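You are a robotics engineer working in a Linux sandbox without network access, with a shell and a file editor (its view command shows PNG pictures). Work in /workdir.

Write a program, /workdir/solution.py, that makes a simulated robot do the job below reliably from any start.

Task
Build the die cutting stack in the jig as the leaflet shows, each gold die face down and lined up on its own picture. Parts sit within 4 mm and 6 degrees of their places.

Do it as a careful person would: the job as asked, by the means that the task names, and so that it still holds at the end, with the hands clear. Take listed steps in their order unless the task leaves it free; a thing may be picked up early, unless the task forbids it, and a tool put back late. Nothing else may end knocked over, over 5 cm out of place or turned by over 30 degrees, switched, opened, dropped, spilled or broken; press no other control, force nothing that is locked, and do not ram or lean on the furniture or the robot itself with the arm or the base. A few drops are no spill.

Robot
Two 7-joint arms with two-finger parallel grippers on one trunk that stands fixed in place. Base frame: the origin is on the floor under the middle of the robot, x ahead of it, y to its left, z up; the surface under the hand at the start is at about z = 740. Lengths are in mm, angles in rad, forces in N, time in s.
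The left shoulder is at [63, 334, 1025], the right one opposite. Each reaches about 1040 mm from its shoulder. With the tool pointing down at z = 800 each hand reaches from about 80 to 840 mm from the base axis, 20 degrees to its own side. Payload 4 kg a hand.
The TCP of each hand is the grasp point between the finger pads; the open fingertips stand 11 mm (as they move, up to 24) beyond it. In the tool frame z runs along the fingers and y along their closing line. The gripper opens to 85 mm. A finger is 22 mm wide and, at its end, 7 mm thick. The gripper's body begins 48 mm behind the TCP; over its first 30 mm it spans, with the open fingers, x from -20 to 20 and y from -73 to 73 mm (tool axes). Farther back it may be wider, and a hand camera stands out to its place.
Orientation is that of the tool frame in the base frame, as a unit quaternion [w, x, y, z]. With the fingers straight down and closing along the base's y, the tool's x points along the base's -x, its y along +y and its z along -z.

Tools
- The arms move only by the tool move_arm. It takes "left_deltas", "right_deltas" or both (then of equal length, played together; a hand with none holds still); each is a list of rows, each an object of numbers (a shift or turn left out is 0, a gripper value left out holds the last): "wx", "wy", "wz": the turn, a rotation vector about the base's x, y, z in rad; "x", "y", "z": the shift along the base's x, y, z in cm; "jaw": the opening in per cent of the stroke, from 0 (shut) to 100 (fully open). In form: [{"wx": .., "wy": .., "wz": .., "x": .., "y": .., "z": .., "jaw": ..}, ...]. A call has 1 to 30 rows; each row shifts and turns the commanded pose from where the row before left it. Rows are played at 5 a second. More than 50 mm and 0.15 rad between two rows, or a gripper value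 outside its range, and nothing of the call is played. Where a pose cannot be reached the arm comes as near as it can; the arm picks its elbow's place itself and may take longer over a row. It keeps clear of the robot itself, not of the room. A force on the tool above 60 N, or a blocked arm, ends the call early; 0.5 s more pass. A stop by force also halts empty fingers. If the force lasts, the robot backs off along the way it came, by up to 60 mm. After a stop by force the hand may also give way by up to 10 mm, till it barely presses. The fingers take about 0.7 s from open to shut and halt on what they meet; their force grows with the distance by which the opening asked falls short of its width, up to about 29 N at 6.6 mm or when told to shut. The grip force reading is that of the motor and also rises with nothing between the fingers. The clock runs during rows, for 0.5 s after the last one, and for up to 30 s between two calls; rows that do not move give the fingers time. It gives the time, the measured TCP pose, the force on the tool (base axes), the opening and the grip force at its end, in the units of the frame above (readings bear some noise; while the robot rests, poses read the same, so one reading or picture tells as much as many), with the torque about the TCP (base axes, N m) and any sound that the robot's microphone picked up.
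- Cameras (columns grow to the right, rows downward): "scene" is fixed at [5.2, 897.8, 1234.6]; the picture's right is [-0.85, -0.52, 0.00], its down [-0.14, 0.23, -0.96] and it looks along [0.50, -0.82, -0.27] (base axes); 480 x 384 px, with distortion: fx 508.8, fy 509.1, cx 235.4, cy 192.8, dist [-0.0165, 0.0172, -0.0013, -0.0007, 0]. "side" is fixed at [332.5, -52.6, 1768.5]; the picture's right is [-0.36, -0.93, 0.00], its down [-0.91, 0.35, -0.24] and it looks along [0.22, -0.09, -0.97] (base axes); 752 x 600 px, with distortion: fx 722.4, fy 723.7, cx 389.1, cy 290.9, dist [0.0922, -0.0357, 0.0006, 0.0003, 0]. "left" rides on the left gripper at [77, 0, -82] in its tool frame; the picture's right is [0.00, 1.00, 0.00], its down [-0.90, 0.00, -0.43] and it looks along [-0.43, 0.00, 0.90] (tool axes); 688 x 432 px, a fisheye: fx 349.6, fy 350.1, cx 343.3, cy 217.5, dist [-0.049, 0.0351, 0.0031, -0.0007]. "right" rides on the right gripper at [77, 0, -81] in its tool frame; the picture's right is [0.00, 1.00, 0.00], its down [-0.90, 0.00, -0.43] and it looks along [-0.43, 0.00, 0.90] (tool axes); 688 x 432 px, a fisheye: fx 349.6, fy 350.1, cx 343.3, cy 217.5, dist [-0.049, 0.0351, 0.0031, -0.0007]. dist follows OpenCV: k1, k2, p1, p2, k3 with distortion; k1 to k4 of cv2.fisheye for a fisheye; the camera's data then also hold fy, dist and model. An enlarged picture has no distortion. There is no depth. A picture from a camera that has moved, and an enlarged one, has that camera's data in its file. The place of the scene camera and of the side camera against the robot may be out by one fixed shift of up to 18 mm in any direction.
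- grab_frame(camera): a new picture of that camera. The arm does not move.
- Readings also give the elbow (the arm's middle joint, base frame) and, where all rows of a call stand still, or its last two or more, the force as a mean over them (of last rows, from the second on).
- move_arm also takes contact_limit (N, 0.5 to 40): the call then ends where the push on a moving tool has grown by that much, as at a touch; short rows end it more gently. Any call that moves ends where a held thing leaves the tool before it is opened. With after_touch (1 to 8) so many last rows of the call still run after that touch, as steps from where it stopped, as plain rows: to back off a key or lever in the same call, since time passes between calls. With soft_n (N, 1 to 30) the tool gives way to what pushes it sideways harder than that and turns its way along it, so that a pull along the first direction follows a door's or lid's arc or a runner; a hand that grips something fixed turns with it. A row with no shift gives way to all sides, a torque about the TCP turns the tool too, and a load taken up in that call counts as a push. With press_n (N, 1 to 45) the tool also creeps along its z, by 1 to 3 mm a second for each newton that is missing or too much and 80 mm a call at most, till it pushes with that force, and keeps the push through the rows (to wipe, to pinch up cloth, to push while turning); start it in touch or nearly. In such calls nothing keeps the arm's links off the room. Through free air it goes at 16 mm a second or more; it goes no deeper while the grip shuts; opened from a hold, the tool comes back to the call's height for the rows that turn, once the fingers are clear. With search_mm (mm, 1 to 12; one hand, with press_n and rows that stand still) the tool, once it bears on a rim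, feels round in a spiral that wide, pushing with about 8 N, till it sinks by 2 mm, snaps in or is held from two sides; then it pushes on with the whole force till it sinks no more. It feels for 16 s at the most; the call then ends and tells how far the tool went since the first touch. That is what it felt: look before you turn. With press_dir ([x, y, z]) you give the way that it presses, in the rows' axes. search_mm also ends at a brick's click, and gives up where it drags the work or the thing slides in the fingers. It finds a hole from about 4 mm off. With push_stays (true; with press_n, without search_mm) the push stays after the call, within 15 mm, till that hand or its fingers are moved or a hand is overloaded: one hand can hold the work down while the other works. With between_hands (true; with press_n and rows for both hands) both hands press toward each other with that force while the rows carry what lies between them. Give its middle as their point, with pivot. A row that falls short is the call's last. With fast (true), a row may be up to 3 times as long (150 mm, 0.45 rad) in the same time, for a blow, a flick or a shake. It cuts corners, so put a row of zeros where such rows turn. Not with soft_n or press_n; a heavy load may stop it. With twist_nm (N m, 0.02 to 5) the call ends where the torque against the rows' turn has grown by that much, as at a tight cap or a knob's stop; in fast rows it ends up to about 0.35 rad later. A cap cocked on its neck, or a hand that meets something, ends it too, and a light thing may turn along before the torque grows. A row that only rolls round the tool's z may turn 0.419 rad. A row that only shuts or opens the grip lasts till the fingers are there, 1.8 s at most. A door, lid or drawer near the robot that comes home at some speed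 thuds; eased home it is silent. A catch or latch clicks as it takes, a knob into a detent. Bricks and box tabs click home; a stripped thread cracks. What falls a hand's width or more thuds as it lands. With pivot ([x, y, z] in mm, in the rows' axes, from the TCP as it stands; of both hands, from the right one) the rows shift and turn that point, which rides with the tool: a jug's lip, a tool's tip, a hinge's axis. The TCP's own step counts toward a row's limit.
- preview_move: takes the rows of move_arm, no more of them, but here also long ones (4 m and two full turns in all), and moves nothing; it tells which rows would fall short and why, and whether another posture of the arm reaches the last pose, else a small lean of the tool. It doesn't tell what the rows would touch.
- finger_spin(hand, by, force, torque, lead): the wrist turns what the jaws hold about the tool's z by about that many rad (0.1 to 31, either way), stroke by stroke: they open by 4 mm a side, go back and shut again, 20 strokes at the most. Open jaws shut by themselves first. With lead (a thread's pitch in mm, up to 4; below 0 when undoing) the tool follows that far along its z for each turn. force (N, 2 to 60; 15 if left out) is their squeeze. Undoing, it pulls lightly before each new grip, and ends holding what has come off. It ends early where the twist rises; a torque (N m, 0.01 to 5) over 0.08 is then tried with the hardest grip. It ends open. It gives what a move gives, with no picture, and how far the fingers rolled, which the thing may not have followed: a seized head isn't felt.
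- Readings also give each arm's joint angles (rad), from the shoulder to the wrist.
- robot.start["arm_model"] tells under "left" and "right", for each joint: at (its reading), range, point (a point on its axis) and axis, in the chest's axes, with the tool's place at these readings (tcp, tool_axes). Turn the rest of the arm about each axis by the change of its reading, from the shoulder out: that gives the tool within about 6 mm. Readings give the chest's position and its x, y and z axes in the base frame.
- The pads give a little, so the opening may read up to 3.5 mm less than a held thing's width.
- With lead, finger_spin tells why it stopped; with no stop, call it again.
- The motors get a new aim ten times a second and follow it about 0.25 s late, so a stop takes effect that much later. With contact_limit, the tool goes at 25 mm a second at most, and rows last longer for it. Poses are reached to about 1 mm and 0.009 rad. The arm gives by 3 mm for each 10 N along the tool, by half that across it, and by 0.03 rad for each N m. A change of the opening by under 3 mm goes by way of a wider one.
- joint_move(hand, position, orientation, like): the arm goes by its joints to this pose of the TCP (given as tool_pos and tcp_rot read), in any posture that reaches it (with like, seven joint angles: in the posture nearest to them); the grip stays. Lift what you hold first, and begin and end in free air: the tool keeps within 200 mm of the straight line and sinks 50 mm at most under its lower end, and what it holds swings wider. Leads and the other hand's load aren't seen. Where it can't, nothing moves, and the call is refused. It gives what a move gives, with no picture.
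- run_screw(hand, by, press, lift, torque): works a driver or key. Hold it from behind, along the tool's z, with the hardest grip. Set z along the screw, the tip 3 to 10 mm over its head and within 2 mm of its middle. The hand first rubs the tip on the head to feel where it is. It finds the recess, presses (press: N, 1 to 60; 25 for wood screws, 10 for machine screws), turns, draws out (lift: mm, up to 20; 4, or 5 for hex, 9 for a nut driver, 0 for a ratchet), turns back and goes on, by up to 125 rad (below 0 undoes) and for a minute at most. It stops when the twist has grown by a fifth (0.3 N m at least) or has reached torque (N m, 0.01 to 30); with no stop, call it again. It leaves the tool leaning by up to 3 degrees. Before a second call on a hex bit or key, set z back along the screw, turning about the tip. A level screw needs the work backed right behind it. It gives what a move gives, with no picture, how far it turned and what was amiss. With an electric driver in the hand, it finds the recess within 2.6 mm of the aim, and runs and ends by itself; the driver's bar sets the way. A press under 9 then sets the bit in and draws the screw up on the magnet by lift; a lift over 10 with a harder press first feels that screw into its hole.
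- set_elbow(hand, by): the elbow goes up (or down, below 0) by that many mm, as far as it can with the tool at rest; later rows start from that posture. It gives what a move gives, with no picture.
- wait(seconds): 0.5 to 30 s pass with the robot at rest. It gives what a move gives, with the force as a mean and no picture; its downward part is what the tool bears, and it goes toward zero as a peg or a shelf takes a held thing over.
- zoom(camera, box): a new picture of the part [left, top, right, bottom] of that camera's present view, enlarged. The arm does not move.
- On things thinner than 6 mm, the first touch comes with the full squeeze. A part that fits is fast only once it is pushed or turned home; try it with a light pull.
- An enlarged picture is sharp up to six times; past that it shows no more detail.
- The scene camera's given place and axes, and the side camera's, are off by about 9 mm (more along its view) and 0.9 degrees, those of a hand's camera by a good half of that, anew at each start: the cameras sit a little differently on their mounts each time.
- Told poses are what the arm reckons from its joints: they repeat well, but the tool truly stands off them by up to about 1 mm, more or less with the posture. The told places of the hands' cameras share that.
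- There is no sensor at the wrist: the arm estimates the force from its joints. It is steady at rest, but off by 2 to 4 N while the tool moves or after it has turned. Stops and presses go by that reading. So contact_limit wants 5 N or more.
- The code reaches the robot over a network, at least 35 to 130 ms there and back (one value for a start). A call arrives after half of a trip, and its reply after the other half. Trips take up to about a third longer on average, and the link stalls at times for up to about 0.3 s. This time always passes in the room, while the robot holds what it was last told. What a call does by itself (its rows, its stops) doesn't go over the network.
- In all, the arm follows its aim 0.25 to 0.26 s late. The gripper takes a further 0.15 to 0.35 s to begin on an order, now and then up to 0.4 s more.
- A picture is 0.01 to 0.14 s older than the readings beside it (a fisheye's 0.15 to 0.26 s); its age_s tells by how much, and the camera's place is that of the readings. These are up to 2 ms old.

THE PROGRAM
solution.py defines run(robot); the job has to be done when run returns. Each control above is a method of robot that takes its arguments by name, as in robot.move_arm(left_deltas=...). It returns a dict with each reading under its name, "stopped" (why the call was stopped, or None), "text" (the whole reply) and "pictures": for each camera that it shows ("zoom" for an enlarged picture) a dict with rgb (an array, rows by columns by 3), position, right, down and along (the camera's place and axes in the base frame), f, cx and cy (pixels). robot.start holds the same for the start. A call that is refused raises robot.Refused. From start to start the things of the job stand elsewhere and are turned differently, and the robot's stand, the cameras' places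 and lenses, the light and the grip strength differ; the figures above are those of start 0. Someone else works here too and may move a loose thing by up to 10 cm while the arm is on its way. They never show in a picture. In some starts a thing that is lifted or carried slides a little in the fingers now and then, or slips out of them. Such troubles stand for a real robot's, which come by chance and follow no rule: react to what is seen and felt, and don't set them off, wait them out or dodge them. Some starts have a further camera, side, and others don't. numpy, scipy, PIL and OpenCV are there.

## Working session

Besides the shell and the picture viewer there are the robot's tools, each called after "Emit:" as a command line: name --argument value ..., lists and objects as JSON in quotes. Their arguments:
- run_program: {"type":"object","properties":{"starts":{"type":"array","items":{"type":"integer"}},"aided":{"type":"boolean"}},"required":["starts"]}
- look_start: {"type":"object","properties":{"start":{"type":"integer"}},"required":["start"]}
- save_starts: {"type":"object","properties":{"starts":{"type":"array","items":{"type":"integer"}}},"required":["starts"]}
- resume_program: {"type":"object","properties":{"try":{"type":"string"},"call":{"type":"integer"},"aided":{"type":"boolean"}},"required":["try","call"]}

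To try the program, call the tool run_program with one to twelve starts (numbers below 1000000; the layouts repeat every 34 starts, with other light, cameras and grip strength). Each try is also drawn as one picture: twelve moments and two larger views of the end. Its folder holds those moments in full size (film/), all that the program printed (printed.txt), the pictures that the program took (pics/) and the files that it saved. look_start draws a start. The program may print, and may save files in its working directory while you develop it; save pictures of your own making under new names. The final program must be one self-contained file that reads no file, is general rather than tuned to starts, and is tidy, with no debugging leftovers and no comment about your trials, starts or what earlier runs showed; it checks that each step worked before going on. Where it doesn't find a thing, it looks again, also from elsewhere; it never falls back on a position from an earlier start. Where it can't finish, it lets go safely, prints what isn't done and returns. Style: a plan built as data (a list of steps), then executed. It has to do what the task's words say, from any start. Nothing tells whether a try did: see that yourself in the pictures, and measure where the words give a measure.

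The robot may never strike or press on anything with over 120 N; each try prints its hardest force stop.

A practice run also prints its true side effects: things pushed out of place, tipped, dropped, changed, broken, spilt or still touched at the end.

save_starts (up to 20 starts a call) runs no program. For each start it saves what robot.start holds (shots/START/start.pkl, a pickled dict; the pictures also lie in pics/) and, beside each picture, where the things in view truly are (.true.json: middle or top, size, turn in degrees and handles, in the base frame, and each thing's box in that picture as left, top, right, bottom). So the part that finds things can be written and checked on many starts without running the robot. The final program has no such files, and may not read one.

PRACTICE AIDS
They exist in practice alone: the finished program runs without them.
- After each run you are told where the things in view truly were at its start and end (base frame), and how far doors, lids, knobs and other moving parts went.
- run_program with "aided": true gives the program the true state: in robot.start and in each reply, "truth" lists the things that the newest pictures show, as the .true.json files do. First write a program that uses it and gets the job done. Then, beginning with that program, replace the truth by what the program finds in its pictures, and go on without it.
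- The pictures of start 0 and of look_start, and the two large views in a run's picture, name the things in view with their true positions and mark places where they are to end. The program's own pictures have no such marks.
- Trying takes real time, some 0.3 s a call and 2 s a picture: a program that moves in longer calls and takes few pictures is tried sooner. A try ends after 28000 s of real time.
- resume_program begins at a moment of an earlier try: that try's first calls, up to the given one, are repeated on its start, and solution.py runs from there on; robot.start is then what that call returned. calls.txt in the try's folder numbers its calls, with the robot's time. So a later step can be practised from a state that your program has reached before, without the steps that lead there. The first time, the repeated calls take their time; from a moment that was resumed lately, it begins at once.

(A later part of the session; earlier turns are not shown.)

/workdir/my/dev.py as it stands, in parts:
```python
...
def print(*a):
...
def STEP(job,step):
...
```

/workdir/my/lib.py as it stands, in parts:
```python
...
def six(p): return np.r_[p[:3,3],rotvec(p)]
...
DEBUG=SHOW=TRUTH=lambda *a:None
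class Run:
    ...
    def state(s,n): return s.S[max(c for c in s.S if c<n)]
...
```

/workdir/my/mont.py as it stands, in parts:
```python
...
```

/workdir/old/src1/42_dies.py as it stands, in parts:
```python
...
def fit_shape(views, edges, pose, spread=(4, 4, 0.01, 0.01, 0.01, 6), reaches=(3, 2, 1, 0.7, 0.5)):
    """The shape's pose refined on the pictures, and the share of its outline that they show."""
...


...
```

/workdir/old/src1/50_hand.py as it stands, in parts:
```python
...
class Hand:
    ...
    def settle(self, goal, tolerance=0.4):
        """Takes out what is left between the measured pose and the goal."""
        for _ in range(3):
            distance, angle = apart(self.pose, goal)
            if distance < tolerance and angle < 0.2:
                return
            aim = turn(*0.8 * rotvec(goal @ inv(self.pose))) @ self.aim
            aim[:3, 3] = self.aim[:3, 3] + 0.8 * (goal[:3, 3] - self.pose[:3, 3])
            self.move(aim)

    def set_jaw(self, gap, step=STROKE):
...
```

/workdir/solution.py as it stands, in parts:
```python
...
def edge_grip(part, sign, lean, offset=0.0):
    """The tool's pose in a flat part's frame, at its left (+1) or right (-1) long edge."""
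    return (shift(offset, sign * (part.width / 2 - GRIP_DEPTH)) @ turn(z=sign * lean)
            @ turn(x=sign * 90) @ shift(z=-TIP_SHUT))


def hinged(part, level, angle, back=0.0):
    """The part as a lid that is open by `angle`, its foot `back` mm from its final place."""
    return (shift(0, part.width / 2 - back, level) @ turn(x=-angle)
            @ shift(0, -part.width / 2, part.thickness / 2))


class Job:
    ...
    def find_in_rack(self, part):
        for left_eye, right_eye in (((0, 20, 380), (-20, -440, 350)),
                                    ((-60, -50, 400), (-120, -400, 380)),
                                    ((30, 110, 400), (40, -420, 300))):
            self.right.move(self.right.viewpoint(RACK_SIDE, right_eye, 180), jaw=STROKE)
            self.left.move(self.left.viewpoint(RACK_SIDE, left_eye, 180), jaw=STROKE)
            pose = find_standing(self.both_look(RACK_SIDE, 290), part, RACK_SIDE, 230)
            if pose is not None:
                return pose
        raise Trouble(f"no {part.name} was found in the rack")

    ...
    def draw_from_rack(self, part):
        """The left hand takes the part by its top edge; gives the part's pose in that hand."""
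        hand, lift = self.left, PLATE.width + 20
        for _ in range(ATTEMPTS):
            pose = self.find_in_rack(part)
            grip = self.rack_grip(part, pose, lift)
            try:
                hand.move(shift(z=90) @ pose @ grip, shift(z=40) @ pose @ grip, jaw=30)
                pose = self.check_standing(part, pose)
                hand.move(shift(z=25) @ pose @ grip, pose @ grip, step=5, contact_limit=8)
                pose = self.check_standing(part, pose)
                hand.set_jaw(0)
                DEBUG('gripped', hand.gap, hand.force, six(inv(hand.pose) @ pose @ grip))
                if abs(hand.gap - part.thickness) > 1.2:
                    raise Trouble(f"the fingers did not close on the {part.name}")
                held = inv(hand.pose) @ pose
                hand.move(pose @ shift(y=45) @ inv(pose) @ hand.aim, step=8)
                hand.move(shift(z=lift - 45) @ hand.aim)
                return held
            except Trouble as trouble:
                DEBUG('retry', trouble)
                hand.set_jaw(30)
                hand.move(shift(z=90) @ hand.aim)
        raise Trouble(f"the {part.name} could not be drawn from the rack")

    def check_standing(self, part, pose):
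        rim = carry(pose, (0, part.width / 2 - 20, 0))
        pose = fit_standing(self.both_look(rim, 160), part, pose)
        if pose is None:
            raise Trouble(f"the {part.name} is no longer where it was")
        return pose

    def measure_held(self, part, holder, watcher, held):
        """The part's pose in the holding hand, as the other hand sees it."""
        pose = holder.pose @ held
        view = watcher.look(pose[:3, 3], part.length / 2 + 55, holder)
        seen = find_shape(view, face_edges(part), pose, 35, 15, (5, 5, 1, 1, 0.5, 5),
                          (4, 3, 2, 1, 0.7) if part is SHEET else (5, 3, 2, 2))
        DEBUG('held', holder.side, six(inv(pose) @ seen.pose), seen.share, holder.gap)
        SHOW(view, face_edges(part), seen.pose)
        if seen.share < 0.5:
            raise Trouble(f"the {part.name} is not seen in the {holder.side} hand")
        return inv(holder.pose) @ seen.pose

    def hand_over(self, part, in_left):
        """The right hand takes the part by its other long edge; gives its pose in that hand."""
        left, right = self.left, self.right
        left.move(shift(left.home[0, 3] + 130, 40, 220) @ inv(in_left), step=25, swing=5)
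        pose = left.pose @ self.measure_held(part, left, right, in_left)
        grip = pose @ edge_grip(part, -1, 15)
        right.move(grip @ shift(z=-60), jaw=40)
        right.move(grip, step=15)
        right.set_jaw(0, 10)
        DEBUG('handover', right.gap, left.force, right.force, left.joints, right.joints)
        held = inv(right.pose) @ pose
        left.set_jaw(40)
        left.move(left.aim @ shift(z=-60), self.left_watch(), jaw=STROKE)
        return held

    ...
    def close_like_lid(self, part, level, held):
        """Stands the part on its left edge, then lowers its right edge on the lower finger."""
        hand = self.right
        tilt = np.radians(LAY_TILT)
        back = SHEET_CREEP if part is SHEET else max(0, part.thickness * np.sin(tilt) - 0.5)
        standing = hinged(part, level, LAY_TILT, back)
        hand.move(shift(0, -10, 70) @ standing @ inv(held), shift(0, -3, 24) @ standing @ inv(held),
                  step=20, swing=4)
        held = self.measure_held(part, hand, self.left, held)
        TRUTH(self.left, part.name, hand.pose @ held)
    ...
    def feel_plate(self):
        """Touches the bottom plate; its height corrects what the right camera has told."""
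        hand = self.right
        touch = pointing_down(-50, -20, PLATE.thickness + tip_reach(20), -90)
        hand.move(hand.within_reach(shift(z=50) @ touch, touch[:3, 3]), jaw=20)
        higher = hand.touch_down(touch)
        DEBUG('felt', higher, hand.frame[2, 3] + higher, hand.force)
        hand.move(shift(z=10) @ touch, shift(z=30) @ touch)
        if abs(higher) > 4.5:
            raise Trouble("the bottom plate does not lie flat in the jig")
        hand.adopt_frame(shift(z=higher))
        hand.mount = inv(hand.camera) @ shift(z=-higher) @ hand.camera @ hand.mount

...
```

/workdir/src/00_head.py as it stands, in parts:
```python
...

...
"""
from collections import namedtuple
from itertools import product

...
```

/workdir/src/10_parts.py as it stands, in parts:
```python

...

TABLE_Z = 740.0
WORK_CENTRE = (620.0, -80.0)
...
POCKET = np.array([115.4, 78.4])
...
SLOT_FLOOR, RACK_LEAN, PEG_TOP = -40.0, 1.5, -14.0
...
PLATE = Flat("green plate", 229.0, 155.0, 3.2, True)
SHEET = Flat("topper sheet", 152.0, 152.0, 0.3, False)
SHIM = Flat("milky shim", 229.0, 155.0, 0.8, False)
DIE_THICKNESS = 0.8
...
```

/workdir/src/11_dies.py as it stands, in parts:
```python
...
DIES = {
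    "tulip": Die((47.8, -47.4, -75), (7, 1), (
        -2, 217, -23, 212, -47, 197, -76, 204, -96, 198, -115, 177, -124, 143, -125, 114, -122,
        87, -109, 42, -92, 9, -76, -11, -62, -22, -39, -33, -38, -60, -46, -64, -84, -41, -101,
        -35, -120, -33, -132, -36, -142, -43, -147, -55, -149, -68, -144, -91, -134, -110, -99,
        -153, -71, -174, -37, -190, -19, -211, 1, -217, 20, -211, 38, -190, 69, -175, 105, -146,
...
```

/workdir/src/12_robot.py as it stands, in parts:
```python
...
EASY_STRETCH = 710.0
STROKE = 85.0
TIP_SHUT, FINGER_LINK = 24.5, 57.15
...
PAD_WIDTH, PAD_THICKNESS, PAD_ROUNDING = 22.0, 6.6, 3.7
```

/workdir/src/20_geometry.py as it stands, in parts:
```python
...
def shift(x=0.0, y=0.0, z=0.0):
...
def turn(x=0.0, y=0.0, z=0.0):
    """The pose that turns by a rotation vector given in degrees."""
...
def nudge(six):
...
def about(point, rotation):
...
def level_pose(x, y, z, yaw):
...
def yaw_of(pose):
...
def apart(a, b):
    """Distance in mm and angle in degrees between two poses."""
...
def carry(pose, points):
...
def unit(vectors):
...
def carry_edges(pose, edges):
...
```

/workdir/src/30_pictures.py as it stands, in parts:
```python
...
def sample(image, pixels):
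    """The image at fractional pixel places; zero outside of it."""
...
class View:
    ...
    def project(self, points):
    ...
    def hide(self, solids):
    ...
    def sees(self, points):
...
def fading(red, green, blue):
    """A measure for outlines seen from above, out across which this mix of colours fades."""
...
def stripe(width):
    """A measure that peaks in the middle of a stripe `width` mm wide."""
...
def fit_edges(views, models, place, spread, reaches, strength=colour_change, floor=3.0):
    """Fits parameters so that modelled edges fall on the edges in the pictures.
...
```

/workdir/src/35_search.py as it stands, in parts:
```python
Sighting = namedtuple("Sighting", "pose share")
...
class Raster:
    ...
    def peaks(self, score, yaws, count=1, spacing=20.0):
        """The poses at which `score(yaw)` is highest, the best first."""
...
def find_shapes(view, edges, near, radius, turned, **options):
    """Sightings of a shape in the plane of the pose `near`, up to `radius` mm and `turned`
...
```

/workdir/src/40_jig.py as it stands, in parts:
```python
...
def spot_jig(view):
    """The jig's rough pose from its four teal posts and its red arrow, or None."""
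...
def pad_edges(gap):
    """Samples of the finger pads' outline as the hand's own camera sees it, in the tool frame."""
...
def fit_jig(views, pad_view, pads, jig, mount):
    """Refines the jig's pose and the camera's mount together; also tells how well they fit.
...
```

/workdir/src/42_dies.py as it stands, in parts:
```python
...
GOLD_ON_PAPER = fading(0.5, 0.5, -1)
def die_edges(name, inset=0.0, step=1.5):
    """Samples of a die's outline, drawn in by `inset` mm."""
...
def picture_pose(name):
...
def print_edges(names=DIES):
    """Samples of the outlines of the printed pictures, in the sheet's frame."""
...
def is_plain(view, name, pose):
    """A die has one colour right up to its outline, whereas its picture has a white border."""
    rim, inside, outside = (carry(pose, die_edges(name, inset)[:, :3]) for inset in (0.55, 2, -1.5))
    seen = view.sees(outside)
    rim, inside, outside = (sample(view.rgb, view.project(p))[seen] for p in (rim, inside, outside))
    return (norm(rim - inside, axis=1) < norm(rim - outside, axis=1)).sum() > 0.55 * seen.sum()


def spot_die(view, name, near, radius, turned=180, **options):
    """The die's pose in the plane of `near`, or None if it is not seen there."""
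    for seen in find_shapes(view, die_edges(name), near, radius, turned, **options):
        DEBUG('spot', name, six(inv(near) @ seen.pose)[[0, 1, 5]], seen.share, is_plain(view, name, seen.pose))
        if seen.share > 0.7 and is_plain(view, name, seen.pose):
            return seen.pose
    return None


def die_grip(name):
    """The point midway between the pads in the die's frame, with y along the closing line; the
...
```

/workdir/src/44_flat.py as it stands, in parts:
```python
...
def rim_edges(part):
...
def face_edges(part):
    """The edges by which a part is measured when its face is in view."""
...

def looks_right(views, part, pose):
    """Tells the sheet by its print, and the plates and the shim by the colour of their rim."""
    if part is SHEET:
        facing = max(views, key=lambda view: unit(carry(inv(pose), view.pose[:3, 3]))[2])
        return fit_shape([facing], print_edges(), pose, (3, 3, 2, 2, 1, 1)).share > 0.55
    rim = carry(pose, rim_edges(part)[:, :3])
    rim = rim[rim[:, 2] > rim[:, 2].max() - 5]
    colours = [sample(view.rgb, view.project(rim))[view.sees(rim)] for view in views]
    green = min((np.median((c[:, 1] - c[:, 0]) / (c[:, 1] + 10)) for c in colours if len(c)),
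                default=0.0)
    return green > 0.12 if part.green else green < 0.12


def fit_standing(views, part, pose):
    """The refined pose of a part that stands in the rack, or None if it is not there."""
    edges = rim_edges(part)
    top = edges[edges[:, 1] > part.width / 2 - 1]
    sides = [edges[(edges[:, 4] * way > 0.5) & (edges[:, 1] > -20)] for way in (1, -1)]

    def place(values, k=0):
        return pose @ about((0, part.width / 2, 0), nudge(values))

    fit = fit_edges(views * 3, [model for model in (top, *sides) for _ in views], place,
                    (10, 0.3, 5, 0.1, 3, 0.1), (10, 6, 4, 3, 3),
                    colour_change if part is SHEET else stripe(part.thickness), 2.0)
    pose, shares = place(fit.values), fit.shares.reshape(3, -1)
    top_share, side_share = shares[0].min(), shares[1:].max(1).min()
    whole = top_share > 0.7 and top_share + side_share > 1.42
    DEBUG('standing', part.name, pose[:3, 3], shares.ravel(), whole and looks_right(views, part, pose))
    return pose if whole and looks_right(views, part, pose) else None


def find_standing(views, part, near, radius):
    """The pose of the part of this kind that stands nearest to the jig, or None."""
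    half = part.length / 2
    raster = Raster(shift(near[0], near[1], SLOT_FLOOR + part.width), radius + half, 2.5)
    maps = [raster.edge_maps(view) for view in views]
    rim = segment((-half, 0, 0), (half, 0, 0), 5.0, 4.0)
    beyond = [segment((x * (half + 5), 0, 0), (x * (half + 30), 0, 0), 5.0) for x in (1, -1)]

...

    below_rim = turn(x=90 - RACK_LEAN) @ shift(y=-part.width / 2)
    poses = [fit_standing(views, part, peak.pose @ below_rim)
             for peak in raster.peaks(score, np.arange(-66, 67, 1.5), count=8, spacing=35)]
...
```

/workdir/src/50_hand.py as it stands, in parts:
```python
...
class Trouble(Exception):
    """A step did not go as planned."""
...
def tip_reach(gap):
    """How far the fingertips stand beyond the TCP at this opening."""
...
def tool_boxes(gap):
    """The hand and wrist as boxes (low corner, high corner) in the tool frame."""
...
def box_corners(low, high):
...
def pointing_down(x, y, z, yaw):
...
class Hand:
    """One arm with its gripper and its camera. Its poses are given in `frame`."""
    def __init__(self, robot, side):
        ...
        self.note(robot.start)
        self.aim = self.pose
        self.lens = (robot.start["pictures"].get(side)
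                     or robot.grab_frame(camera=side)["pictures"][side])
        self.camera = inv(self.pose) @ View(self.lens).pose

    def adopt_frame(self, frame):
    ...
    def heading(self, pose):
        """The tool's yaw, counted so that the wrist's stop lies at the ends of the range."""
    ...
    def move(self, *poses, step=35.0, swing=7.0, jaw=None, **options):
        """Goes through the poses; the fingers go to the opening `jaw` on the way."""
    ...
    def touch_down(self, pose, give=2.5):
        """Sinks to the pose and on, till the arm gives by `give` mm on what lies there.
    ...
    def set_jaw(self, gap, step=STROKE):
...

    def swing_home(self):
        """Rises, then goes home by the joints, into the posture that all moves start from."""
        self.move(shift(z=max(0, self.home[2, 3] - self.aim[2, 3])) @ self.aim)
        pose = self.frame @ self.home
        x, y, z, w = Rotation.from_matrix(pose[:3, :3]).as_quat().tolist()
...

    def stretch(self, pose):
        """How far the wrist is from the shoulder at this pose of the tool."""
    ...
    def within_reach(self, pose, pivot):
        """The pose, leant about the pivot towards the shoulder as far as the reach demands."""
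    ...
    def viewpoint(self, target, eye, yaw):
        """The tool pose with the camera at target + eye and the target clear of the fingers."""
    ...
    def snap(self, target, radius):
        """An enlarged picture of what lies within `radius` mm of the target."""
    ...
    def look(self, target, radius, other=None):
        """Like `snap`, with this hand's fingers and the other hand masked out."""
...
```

```bash
cd /workdir && python3 - <<'E'
s=open('src/42_dies.py').read()
s=s.replace("> 0.55 * seen.sum()","> 0.8 * seen.sum()").replace("seen.share > 0.7 and","seen.share > 0.65 and")
open('src/42_dies.py','w').write(s)

s=open('src/44_flat.py').read()
a=s.index("def looks_right("); b=s.index("def find_standing(")
s=s[:a]+'''def looks_right(views, part, pose):
    """Tells the sheet by its print, and the plates and the shim by the colour of their rim."""
    if part is SHEET:
        facing = max(views, key=lambda view: unit(carry(inv(pose), view.pose[:3, 3]))[2])
        edges = print_edges()
        return fit_shape([facing], edges[edges[:, 1] > -25], pose, (3, 3, 2, 2, 1, 1)).share > 0.6
    rim = carry(pose, rim_edges(part)[:, :3])
    rim = rim[rim[:, 2] > rim[:, 2].max() - 5]
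    colours = [sample(view.rgb, view.project(rim))[view.sees(rim)] for view in views]
    green = min((np.median((c[:, 1] - c[:, 0]) / (c[:, 1] + 10)) for c in colours if len(c)),
                default=0.0)
    return green > 0.12 if part.green else green < 0.12


def fit_standing(views, part, pose):
    """Refines the pose of a part in the rack on its top edge and on the poorer of its sides."""
    edges = rim_edges(part)
    top = edges[edges[:, 1] > part.width / 2 - 1]
    sides = [edges[(edges[:, 4] * way > 0.5) & (edges[:, 1] > -20)] for way in (1, -1)]

    def place(values, k=0):
        return pose @ about((0, part.width / 2, 0), nudge(values))

    fit = fit_edges(views * 3, [model for model in (top, *sides) for _ in views], place,
                    (10, 0.3, 5, 0.1, 3, 0.1), (10, 6, 4, 3, 3),
                    colour_change if part is SHEET else stripe(part.thickness), 2.0)
    shares = fit.shares.reshape(3, -1)
    DEBUG('standing', part.name, place(fit.values)[:3, 3], shares.ravel(), (shares[0].min() + shares[1:].max(1).min()) / 2 > 0.72 and looks_right(views, part, place(fit.values)))
    return Sighting(place(fit.values), (shares[0].min() + shares[1:].max(1).min()) / 2)


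'''+s[b:]
a=s.index("    poses = [fit_standing(")
s=s[:a]+'''    sightings = [fit_standing(views, part, peak.pose @ below_rim)
                 for peak in raster.peaks(score, np.arange(-66, 67, 1.5), count=8, spacing=35)]
    poses = []
    for pose, share in sorted(sightings, key=lambda sighting: -sighting.share):
        if share > 0.72 and all(abs((inv(other) @ pose)[2, 3]) > 20 for other in poses):
            poses.append(pose)
    return min((pose for pose in poses if looks_right(views, part, pose)),
               key=lambda pose: pose[1, 3], default=None)
'''
open('src/44_flat.py','w').write(s)

s=open('src/50_hand.py').read()
s=s.replace('''        self.aim = self.pose
        self.lens''','''        self.aim = self.pose
        self.way_down = []
        self.lens''')
s=s.replace('''    def swing_home(self):
        """Rises, then goes home by the joints, into the posture that all moves start from."""
        self.move(shift(z=max(0, self.home[2, 3] - self.aim[2, 3])) @ self.aim)
''','''    def drag(self, point, gap, motions):
        """Sets the fingertips on a point of a flat thing and takes it through the motions."""
        x, y = point[:2] - self.shoulder[:2]
        upright = pointing_down(*point[:2], point[2] + 45, np.degrees(np.arctan2(-y, -x)))
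        start = self.within_reach(upright, point)
        tips = (-PAD_WIDTH / 2 if apart(start, upright)[1] > 0.5 else 0, 0, tip_reach(gap))
        start = shift(*point - carry(start, tips)) @ start
        self.move(self.within_reach(shift(z=60) @ start, point), jaw=gap)
        higher = self.touch_down(start)
        touched, pressing = self.pose, self.aim
        if motions:
            self.move(*[motion @ pressing for motion in motions], step=4, swing=2, touching=True)
            x, y, _ = carry(motions[-1] @ touched, tips) - carry(self.pose, tips)
            DEBUG('drag', higher, x, y, self.force)
            self.move(shift(0.7 * x, 0.7 * y) @ self.aim, touching=True)
        self.move(shift(z=6) @ self.pose, shift(z=25) @ self.pose, step=10)
        return higher

    def let_go(self):
        """Takes what is held back to where it can rest, opens the fingers and draws them back."""
        with suppress(Trouble):
            if self.way_down and self.squeeze > 5 and self.gap > 0.1:
                self.move(*self.way_down, step=10, swing=3, contact_limit=8)
        self.way_down = []
        with suppress(Trouble):
            self.set_jaw(self.gap + 15)
            self.move(self.aim @ shift(z=-30))

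    def swing_home(self):
        """Rises, then goes home by the joints, into the posture that all moves start from."""
        risen = shift(z=max(0, self.home[2, 3] - 60 - self.aim[2, 3])) @ self.aim
        with suppress(Trouble):
            self.move(self.within_reach(risen, risen[:3, 3]))
''')
s=s.replace("            self.move(aim)\n","")
open('src/50_hand.py','w').write(s)
s=open('src/00_head.py').read()
open('src/00_head.py','w').write(s.replace("from itertools","from contextlib import suppress\nfrom itertools"))
E
cp src/60_job.py my/old_job.py
cat > src/60_job.py <<'E'


# ---------------------------------------------------------------- getting ready

class Job:
    """The two hands, and what has been seen of the work so far."""

    def __init__(self, robot):
        self.left, self.right = Hand(robot, "left"), Hand(robot, "right")
        self.sheet = shift(z=SHEET_LEVEL + SHEET.thickness / 2)
        self.board_view = None

    def both_look(self, target, radius):
        return [self.left.look(target, radius, self.right),
                self.right.look(target, radius, self.left)]

    def clear_hands(self):
        """Both hands let go of what they may hold and go home."""
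        self.board_view = None
        for hand in sorted((self.right, self.left), key=lambda hand: bool(hand.way_down)):
            with suppress(hand.robot.Refused):
                hand.let_go()
                hand.swing_home()


def find_jig(hand):
    for across, eye in ((0, (-75, 125, 405)), (-120, (-150, 0, 400)), (150, (-100, -150, 420))):
        target = (WORK_CENTRE[0], WORK_CENTRE[1] + across, TABLE_Z + 40)
        hand.move(hand.viewpoint(target, eye, -60), jaw=STROKE)
        jig = spot_jig(hand.look(target, 400))
        if jig is not None:
            return jig
    raise Trouble("the jig was not found")


def measure_jig(hand, jig):
    """Looks at the jig from five places; gives its pose and corrects the camera's mount."""
    views = []
    for x, y, z, yaw in ((-175, -100, 345, 30), (-50, -20, 295, 20), (25, -10, 310, 160),
                         (0, 140, 300, 90), (0, -80, 290, 90)):
        hand.move(hand.viewpoint(jig[:3, 3], (x, y * hand.sign, z), yaw * hand.sign), jaw=STROKE)
        views.append(hand.look(jig[:3, 3], 185))
    hand.set_jaw(30)
    pad_view = hand.snap(carry(hand.pose, (0, 0, 10)), 35)
    pads = carry_edges(hand.pose, pad_edges(hand.gap))
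    jig, mount, shares = fit_jig(views, pad_view, pads, jig, hand.mount)
    DEBUG('cal', hand.side, six(jig), six(mount), shares)
    if np.median(shares) < 0.55 or shares[-1] < 0.6:
        raise Trouble(f"the {hand.side} camera does not show the jig clearly")
    hand.mount = mount
    hand.move(hand.home, jaw=STROKE)
    return jig


def calibrate(job):
    """Each hand measures the jig for itself and from then on works in the jig's frame."""
    job.left.swing_home()
    job.right.swing_home()
    by_right = measure_jig(job.right, find_jig(job.right))
    by_left = measure_jig(job.left, by_right)
    job.right.adopt_frame(by_right)
    job.left.adopt_frame(by_left)
E
cat > src/62_laying.py <<'E'


# ---------------------------------------------------------------- laying flat parts

RACK_SIDE = (-40.0, 280.0, 70.0)
GRIP_DEPTH = 16.0
LAY_TILT = 40.0
SHEET_CREEP = 8.0


def edge_grip(part, sign, lean, offset=0.0):
    """The tool's pose in a flat part's frame, at its left (+1) or right (-1) long edge."""
    return (shift(offset, sign * (part.width / 2 - GRIP_DEPTH)) @ turn(z=sign * lean)
            @ turn(x=sign * 90) @ shift(z=-TIP_SHUT))


def hinged(part, level, angle, back=0.0):
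    """The part as a lid that is open by `angle`, its foot `back` mm from its final place."""
    return (shift(0, part.width / 2 - back, level) @ turn(x=-angle)
            @ shift(0, -part.width / 2, part.thickness / 2))


def lay(job, part, level):
    in_left = draw_from_rack(job, part, find_in_rack(job, part))
    in_right = hand_over(job, part, in_left)
    close_like_lid(job, part, level, in_right)


def find_in_rack(job, part):
    for left_eye, right_eye in (((0, 20, 380), (-20, -440, 350)),
                                ((-60, -50, 400), (-120, -400, 380)),
                                ((30, 110, 400), (40, -420, 300))):
        job.right.move(job.right.viewpoint(RACK_SIDE, right_eye, 180), jaw=STROKE)
        job.left.move(job.left.viewpoint(RACK_SIDE, left_eye, 180), jaw=STROKE)
        pose = find_standing(job.both_look(RACK_SIDE, 290), part, RACK_SIDE, 230)
        if pose is not None:
            return pose
    raise Trouble(f"no {part.name} was found in the rack")


def check_standing(job, part, pose):
    seen = fit_standing(job.both_look(carry(pose, (0, part.width / 2 - 20, 0)), 160), part, pose)
    if seen.share < 0.72:
        raise Trouble(f"the {part.name} is no longer where it was")
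    return seen.pose


def close_on(hand, part):
    hand.set_jaw(0, 10)
    DEBUG('gripped', hand.side, hand.gap, hand.force)
    if abs(hand.gap - part.thickness) > 1.2:
        raise Trouble(f"the {hand.side} fingers did not close on the {part.name}")


def draw_from_rack(job, part, pose):
    """The left hand takes the part by its top edge; gives the part's pose in that hand."""
    hand, lifted = job.left, shift(z=PLATE.width + 20)
    for lean, offset in ((10, 0), (20, 0), (30, 0), (30, -25), (35, -50)):
        grip = edge_grip(part, 1, lean, offset)
        if hand.stretch(lifted @ pose @ grip) < EASY_STRETCH:
            break
    hand.move(shift(z=90) @ pose @ grip, shift(z=40) @ pose @ grip, jaw=30)
    pose = check_standing(job, part, pose)
    hand.move(shift(z=25) @ pose @ grip, pose @ grip, step=5, contact_limit=8)
    pose = check_standing(job, part, pose)
    close_on(hand, part)
    held = inv(hand.pose) @ pose
    hand.way_down = [lifted @ hand.pose, hand.pose]
    hand.move(shift(z=45) @ hand.way_down[1], step=8)
    hand.move(hand.way_down[0])
    return held


def measure_held(part, holder, watcher, held):
    """The part's pose in the holding hand, as the other hand sees it."""
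    pose = holder.pose @ held
    for step_aside in (shift(-50, 0, 30), shift(0, 50 * watcher.sign, 0), shift()):
        view = watcher.look(pose[:3, 3], part.length / 2 + 55, holder)
        seen = find_shapes(view, face_edges(part), pose, 35, 15, spread=(5, 5, 1, 1, 0.5, 5),
                           reaches=(4, 3, 2, 1, 0.7) if part is SHEET else (5, 3, 2, 2))[0]
        DEBUG('held', holder.side, six(inv(pose) @ seen.pose), seen.share, holder.gap)
        if seen.share > 0.7:
            return inv(holder.pose) @ seen.pose
        watcher.move(step_aside @ watcher.aim)
    raise Trouble(f"the {part.name} is not seen in the {holder.side} hand")


def hand_over(job, part, in_left):
    """The right hand takes the part by its other long edge; gives its pose in that hand."""
    left, right = job.left, job.right
    left.move(shift(left.home[0, 3] + 130, 40, 220) @ inv(in_left), step=25, swing=5)
    pose = left.pose @ measure_held(part, left, right, in_left)
    grip = pose @ edge_grip(part, -1, 15)
    right.move(grip @ shift(z=-60), jaw=40)
    right.move(grip, step=15)
    close_on(right, part)
    held = inv(right.pose) @ pose
    left.set_jaw(40)
    left.way_down = []
    left.move(left.aim @ shift(z=-60), left.viewpoint((0, 0, 40), (-30, 190, 340), 180), jaw=STROKE)
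    return held


def close_like_lid(job, part, level, held):
    """Stands the part on its left edge, then lowers its right edge on the lower finger."""
    hand, tilt = job.right, np.radians(LAY_TILT)
    back = SHEET_CREEP if part is SHEET else max(0, part.thickness * np.sin(tilt) - 0.5)
    standing = hinged(part, level, LAY_TILT, back)
    hand.way_down = [shift(0, -10, 70) @ standing @ inv(held), standing @ inv(held)]
    hand.move(hand.way_down[0], shift(0, -3, 24) @ hand.way_down[1], step=20, swing=4)
    tool = standing @ inv(measure_held(part, hand, job.left, held))
    hand.move(shift(0, -3, 24) @ tool, shift(z=1) @ tool, step=4, swing=2)
    DEBUG('down', hand.force)

    def tip(gap):
        return carry(tool, (-PAD_WIDTH / 2, gap / 2, tip_reach(gap)))

    def edge(angle):
        return carry(hinged(part, level, angle, back * angle / LAY_TILT),
                     (0, -part.width / 2, -part.thickness / 2))

    under = tip(part.thickness) - edge(LAY_TILT)
    gap = (part.thickness + 4 - under[2]) / np.cos(tilt)
    lowest = level + 7.5 * np.cos(tilt) + 2
    path = [edge(angle) + under for angle in np.arange(LAY_TILT - 10, 0, -1.0)]
    path = [point for point in path if point[2] > lowest][::-3][::-1]
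    x, outside = under[0], -POCKET[1] - 0.5
    way_out = [(x, outside + 7.5 * np.sin(tilt), lowest), (x, outside, level + 2),
               (x, outside - 5, level + 2)]
    hand.way_down = []
    hand.set_jaw(gap, 4)
    hand.move(*[shift(*point - tip(gap)) @ tool for point in path], step=10)
    hand.move(*[shift(*point - tip(gap)) @ tool for point in way_out], step=1.5)
    hand.move(shift(0, -25, 10) @ hand.aim, shift(0, -40, 130) @ hand.aim)


def slide_to_middle(hand, pose):
    """Slides a flat part from this pose to the middle of the jig, with two fingertips."""
    x, y, yaw = *pose[:2, 3], yaw_of(pose)
    hand.drag(carry(pose, (-24, 0, 0)), 60, [turn(z=-0.3 * yaw) @ inv(level_pose(x, y, 0, yaw))])


def seat(job, part, level):
    """Sees that a plate or the shim lies level in the pocket; slides it in if it does not."""
    home = shift(z=level + part.thickness / 2)
    for eye in ((0, -60, 270), (-60, -90, 280), (10, -30, 300)) * 2:
        job.right.move(job.right.viewpoint((0, 0, 0), eye, 180), jaw=STROKE)
        views = job.both_look(home[:3, 3], part.length / 2 + 50)
        loosely = dict(spread=(3, 3, 3, 3, 3, 3), reaches=(6, 4, 3, 2))
        pose = find_shapes(views[1], rim_edges(part), home, 40, 20, **loosely)[0].pose
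        pose, share = fit_shape(views, rim_edges(part), pose, **loosely)
        DEBUG('laid', part.name, six(inv(home) @ pose), share)
        if share > 0.8:
            distance, angle = apart(pose, home)
            if distance < 4.5 and angle < 1.8:
                return
            slide_to_middle(job.right, pose @ shift(z=part.thickness / 2))
    raise Trouble(f"the {part.name} does not lie in the pocket")


def feel_plate(job):
    """Touches the bottom plate; its height corrects what the right camera has told."""
    hand = job.right
    higher = hand.drag(np.array([-50, -20, PLATE.thickness]), 20, [])
    DEBUG('felt', higher, hand.frame[2, 3] + higher)
    if abs(higher) > 4.5:
        raise Trouble("the bottom plate does not lie flat in the jig")
    hand.adopt_frame(shift(z=higher))
    hand.mount = inv(hand.camera) @ shift(z=-higher) @ hand.camera @ hand.mount


def look_at_sheet(job, covered):
    """Measures the sheet by its print, or by its rim once that is covered; gives the view."""
    hand = job.right
    for eye in ((10, 0, 210), (-50, -40, 230), (0, 50, 250)):
        hand.move(hand.viewpoint((0, 0, 0), eye, 180), jaw=STROKE)
        view = hand.look((0, 0, 0), 120)
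        if covered:
            seen = find_shapes(view, rim_edges(SHEET), job.sheet, 15, 8, strength=fading(1, -1, 0))
        else:
            seen = find_shapes(view, print_edges(), job.sheet, 45, 20)
        DEBUG('sheet', six(seen[0].pose)[[0, 1, 5]], seen[0].share)
        if seen[0].share > 0.6:
            job.sheet = seen[0].pose
            return view
    raise Trouble("the topper sheet is not seen on the plate")


def centre_sheet(job):
    for tolerance in (1.0, 1.0, 1.2, 1.2, 1.5, 2.0):
        look_at_sheet(job, covered=False)
        if max(norm(job.sheet[:2, 3]), abs(yaw_of(job.sheet)) * 1.5) < tolerance:
            return
        slide_to_middle(job.right, job.sheet)
    raise Trouble("the topper sheet could not be centred")
E
cat > src/64_setting.py <<'E'


# ---------------------------------------------------------------- setting dies

BOARD_SIDE = (-40.0, -280.0, PEG_TOP + DIE_THICKNESS)
DIE_DEPTH = 4.5
CARRY_HEIGHT = 32.0


def die_goal(job, name):
    return job.sheet @ picture_pose(name) @ shift(z=DIE_THICKNESS)


def set_die(job, name):
    goal = die_goal(job, name)
    pose = find_die(job, name)
    if pose[2, 3] < 0:
        release_die(job.right, name, goal, pick_die(job.right, name, pose, goal))
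        pose = goal
    line_up(job.right, name, pose, goal)


def find_die(job, name):
    """The die's pose on its peg or, if it has left that, on the stack."""
    hand = job.right
    for eye in ((0, 40, 400), (-130, 0, 380), (40, -110, 380), (-60, 120, 340)):
        if job.board_view is None:
            hand.move(hand.viewpoint(BOARD_SIDE, eye, -120), jaw=STROKE)
            job.board_view = hand.look(BOARD_SIDE, 280)
            job.board_view.hide([box_corners((*-POCKET, 0), (*POCKET, SHIM_LEVEL))])
        pose = spot_die(job.board_view, name, shift(*BOARD_SIDE), 260)
        if pose is not None:
            return pose
        job.board_view = None
    for eye in ((10, 0, 230), (-60, -60, 230)):
        hand.move(hand.viewpoint((0, 0, 0), eye, 180), jaw=STROKE)
        pose = spot_die(hand.look((0, 0, 0), 130), name, shift(z=SHIM_LEVEL), 115,
                        strength=GOLD_ON_PAPER)
        if pose is not None:
            return pose
    raise Trouble(f"the {name} die was not found")


def check_die(hand, name, pose, radius):
    pose = spot_die(hand.look(pose[:3, 3], 35 + radius), name, pose, radius, 20)
    if pose is None:
        raise Trouble(f"the {name} die is no longer where it was")
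    return pose


def pick_die(hand, name, pose, goal):
    """Takes the die by its rim and lifts it; gives the die's pose in the hand."""
    middle, width, opening = die_grip(name)
    grip = min((middle @ pointing_down(0, 0, tip_reach(width) - DIE_DEPTH, yaw) for yaw in (0, 180)),
               key=lambda grip: max(abs(hand.heading(end @ grip)) for end in (pose, goal)))
    hand.move(shift(z=55) @ pose @ grip, jaw=opening)
    pose = check_die(hand, name, pose, 15)
    hand.move(shift(z=25) @ pose @ grip)
    hand.move(pose @ grip, step=5, contact_limit=8)
    pose = check_die(hand, name, pose, 4)
    hand.set_jaw(width - 3.5, 4)
    if hand.squeeze < 10:
        hand.set_jaw(hand.gap - 3.5)
    DEBUG('die grip', width, hand.gap, hand.squeeze)
    if hand.squeeze < 6:
        raise Trouble(f"the fingers did not close on the {name} die")
    held = inv(hand.pose) @ pose
    hand.way_down = [shift(z=CARRY_HEIGHT - pose[2, 3]) @ hand.pose, hand.pose]
    hand.move(hand.way_down[0], step=15)
    pose = hand.pose @ held
    seen = spot_die(hand.look(pose[:3, 3], 38), name, pose, 8, 20, spread=(3, 3, 1, 2, 2, 6))
    DEBUG('die held', six(inv(pose) @ seen) if seen is not None else None, hand.gap)
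    return held if seen is None else inv(hand.pose) @ seen


def release_die(hand, name, goal, held):
    """Brings the die just above its picture and lets go; the fingers keep off the sheet."""
    level = level_pose(*held[:3, 3], yaw_of(held)) @ turn(x=180)
    tool = hand.within_reach(shift(z=15) @ goal @ inv(level), goal[:3, 3])
    corners = np.vstack([*(box_corners(*box) for box in tool_boxes(hand.gap + 6)),
                         carry(held, die_edges(name)[:, :3])])
    tool = shift(z=goal[2, 3] + 1.7 - carry(tool, corners)[:, 2].min()) @ tool
    hand.move(shift(z=CARRY_HEIGHT - 10) @ tool, shift(z=8) @ tool)
    hand.way_down = [tool]
    hand.move(tool, step=4)
    DEBUG('at release', six(inv(tool) @ hand.pose), hand.gap, hand.squeeze)
    gap = hand.gap
    hand.set_jaw(gap)
    hand.set_jaw(gap + 6)
    hand.way_down = []
    hand.move(shift(z=15) @ hand.aim, hand.within_reach(shift(z=55) @ hand.aim, goal[:3, 3]),
              step=15)


def lined_up(pose, goal, slack=1.0):
    distance, angle = apart(pose, goal)
    return distance < 2.0 * slack and angle < 3.0 * slack


def line_up(hand, name, pose, goal):
    """Looks at the die on the sheet, and slides it under the fingertips until it is in place."""
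    for eye in (None, *((30, 0, 170), (-30, -50, 180), (0, 40, 190)) * 3):
        if eye:
            hand.move(hand.viewpoint(pose[:3, 3], eye, -160), jaw=60)
        seen = spot_die(hand.look(pose[:3, 3], 50), name, pose, 25, 180 if eye else 30,
                        strength=GOLD_ON_PAPER)
        if seen is None:
            continue
        DEBUG('die set' if eye is None else 'die slid', name, six(inv(goal) @ seen)[[0, 1, 5]], 1)
        if lined_up(seen, goal):
            return
        spin = np.clip(1.3 * yaw_of(inv(seen) @ goal), -40, 40)
        way = goal[:3, 3] - seen[:3, 3]
        hand.drag(seen[:3, 3], 6, [shift(*way[:2]) @ about(seen[:3, 3], turn(z=spin))])
        pose = goal
    raise Trouble(f"the {name} die is not lined up on its picture")


def dies_amiss(job, view, slack):
    """The dies that the view does not show on their pictures."""
    amiss = []
    for name in DIES:
        goal = die_goal(job, name)
        pose = spot_die(view, name, goal, 8, 15, strength=GOLD_ON_PAPER)
        DEBUG('die check', name, six(inv(goal) @ pose)[[0, 1, 5]] if pose is not None else None)
        if pose is None or not lined_up(pose, goal, slack):
            amiss.append(name)
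    return amiss


def check_dies(job):
    """Looks at all dies once more before they are covered, and lines up those that have moved."""
    for name in dies_amiss(job, look_at_sheet(job, covered=True), slack=1.15):
        line_up(job.right, name, die_goal(job, name), die_goal(job, name))


def check_stack(job):
    """Looks through the top plate and the shim at the sheet and the dies."""
    amiss = dies_amiss(job, look_at_sheet(job, covered=True), slack=2.0)
    if norm(job.sheet[:2, 3]) > 4:
        amiss.append(SHEET.name)
    if amiss:
        raise Trouble("not seen in place: " + ", ".join(amiss))
E
cat > src/70_plan.py <<'E'


# ---------------------------------------------------------------- the plan

ATTEMPTS = 4
Step = namedtuple("Step", "words action arguments", defaults=[()])
PLAN = [
    Step("find the jig and calibrate the cameras on it", calibrate),
    Step("lay the bottom plate", lay, (PLATE, 0.0)),
    Step("seat the bottom plate", seat, (PLATE, 0.0)),
    Step("feel the height of the bottom plate", feel_plate),
    Step("lay the topper sheet", lay, (SHEET, SHEET_LEVEL)),
    Step("centre the topper sheet", centre_sheet),
    *[Step(f"set the {name} die on its picture", set_die, (name,)) for name in DIES],
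    Step("check all dies", check_dies),
    Step("lay the shim", lay, (SHIM, SHIM_LEVEL)),
    Step("seat the shim", seat, (SHIM, SHIM_LEVEL)),
    Step("lay the top plate", lay, (PLATE, TOP_LEVEL)),
    Step("seat the top plate", seat, (PLATE, TOP_LEVEL)),
    Step("check the finished stack", check_stack),
]


def carry_out(robot, job, step):
    """Does a step, from its beginning again if it goes wrong; tells whether it is done."""
    for _ in range(ATTEMPTS):
        STEP(job, step)
        try:
            step.action(job, *step.arguments)
            return True
        except (Trouble, robot.Refused) as trouble:
            print(f"Trying to {step.words}: {trouble}")
            job.clear_hands()
    return False


def run(robot):
    job = Job(robot)
    for number, step in enumerate(PLAN):
        if not carry_out(robot, job, step):
            print("Not done:", "; ".join(step.words for step in PLAN[number:]))
            return
    job.clear_hands()
    print("The stack is built.")
E
cat >> src/10_parts.py <<'E'

SHEET_LEVEL = PLATE.thickness
SHIM_LEVEL = SHEET_LEVEL + SHEET.thickness + DIE_THICKNESS
TOP_LEVEL = SHIM_LEVEL + SHIM.thickness
E
cat > my/t.py <<'E'
from lib import *
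for s in (0,1,2,3,4,7,10,13,16):
    r=Run(f'028_start{s}'); L=open(r.d+'/log.txt').read(); o=[]
    for m,(part,level) in zip(re.finditer(r'(\d+) laid (?:green|milky)',L),((PLATE,0),(SHIM,SHIM_LEVEL),(PLATE,TOP_LEVEL))):
        n=int(m[1]); views=[r.view(n-1),r.view(n)]; home=shift(z=level+part.thickness/2)
        loosely = dict(spread=(3, 3, 3, 3, 3, 3), reaches=(6, 4, 3, 2))
        pose = find_shapes(views[1], rim_edges(part), home, 40, 20, **loosely)[0].pose
        pose, share = fit_shape(views, rim_edges(part), pose, **loosely); o.append(np.r_[apart(pose,home),(inv(home)@pose)[2,3],share])
    sh=r.state(n)['job']['sheet']; a=find_shapes(views[1],rim_edges(SHEET),sh,15,8,strength=fading(1,-1,0))[0]
    D=[find_shapes(views[1],die_edges(k),sh@picture_pose(k)@shift(z=.8),8,15,strength=GOLD_ON_PAPER)[0] for k in DIES]
    print(s,*o,'sheet',six(inv(sh)@a.pose)[[0,1,5]],round(a.share,2),'dies',round(min(d.share for d in D),2),sum(is_plain(views[1],k,d.pose) for k,d in zip(DIES,D)))
E
python3 my/t.py
```

```text
0 [1.2  0.08 0.74 1.  ] [ 2.6   0.71 -2.55  0.98] [ 2.15  1.33 -1.02  1.  ] sheet [0.27 0.72 0.21] 0.75 dies 0.74 9
1 [ 3.39  0.93 -2.45  1.  ] [ 2.28  1.18 -2.27  0.96] [ 1.95  0.62 -1.87  1.  ] sheet [0.42 0.78 0.1 ] 0.87 dies 0.97 9
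2 [1.54 0.39 1.34 1.  ] [ 2.71  0.33 -2.43  1.  ] [1.09 0.27 0.97 0.94] sheet [0.35 0.89 0.3 ] 0.75 dies 0.6 9
3 [1.68 0.08 1.27 1.  ] [ 1.56  1.11 -1.4   0.93] [ 2.43  0.47 -2.27  1.  ] sheet [0.7  1.32 0.17] 0.5 dies 1.0 9
4 [2.15 0.26 1.99 0.99] [ 1.14  0.21 -1.07  0.96] [1.3  0.28 1.19 0.96] sheet [0.5  0.88 0.35] 0.74 dies 1.0 9
7 [ 1.52  0.93 -1.44  0.99] [ 3.15  0.38 -2.78  0.98] [ 2.1  0.4 -1.9  1. ] sheet [0.09 1.79 0.3 ] 0.61 dies 0.98 9
10 [1.11 0.09 1.02 0.99] [ 2.77  0.05 -2.74  0.99] [1.13 0.24 1.02 0.97] sheet [0.74 0.4  0.26] 0.74 dies 0.98 9
13 [ 2.37  1.47 -2.04  0.99] [ 2.2   0.84 -1.53  0.99] [ 1.93  0.96 -1.61  1.  ] sheet [0.33 0.43 0.31] 0.7 dies 1.0 9
16 [ 1.43  1.67 -0.91  0.99] [1.41 0.89 0.88 1.  ] [ 1.93  0.31 -1.66  0.99] sheet [-0.13  1.46  0.25] 0.65 dies 0.89 9
```

```bash
cd /workdir && cat > my/t.py <<'E'
from lib import *
R={}
for s in (0,1,2,3,4,7,10,13,16):
    r=Run(f'028_start{s}'); L=open(r.d+'/log.txt').read(); o=[]
    for m,(part,level) in zip(re.finditer(r'(\d+) laid (?:green|milky)',L),((PLATE,0),(SHIM,SHIM_LEVEL),(PLATE,TOP_LEVEL))):
        n=int(m[1]); views=[r.view(n-1),r.view(n)]; home=shift(z=level+part.thickness/2)
        for w,ins in ((2,1),(2.5,1.2),(3,1.0),(3,1.5)):
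            loosely = dict(spread=(3, 3, 3, 3, 3, 3), reaches=(7, 5, 4, 3),strength=stripe(w))
            e=rim_edges(part._replace(length=part.length-2*ins,width=part.width-2*ins))
            pose, share = fit_shape(views, e, home@nudge([1,-1,2,0,0,.5]), **loosely); R.setdefault((w,ins,round(level)),[]).append(np.r_[six(inv(home)@pose),share])
for k,v in sorted(R.items()): v=np.array(v); print(k,v.mean(0)[2:5],v.std(0)[:5],v[:,6].min().round(2))
E
python3 my/t.py
```

```text
(2, 1, 0) [-1.13  0.07 -0.12] [0.46 0.31 0.65 0.45 0.16] 0.99
(2, 1, 4) [ 0.79 -0.08  0.02] [0.36 0.24 0.68 0.14 0.12] 0.98
(2, 1, 5) [-2.02  0.35 -0.2 ] [0.34 0.33 0.61 0.35 0.11] 0.96
(2.5, 1.2, 0) [-0.01  0.11  0.05] [0.46 0.28 0.73 0.22 0.14] 0.99
(2.5, 1.2, 4) [ 1.31 -0.19  0.03] [0.35 0.28 0.64 0.16 0.16] 0.98
(2.5, 1.2, 5) [0.04 0.09 0.05] [0.5  0.26 0.59 0.52 0.34] 0.98
(3, 1.0, 0) [-0.34  0.18  0.06] [0.46 0.28 0.69 0.21 0.13] 0.99
(3, 1.0, 4) [ 0.96 -0.12  0.03] [0.34 0.26 0.67 0.16 0.14] 0.98
(3, 1.0, 5) [-0.34  0.24  0.08] [0.53 0.27 0.54 0.45 0.4 ] 0.99
(3, 1.5, 0) [ 0.44 -0.01  0.05] [0.45 0.28 0.76 0.21 0.15] 0.99
(3, 1.5, 4) [ 1.88 -0.21  0.04] [0.37 0.35 0.58 0.32 0.2 ] 0.98
(3, 1.5, 5) [ 0.55 -0.15  0.01] [0.45 0.29 0.65 0.59 0.26] 0.98
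```

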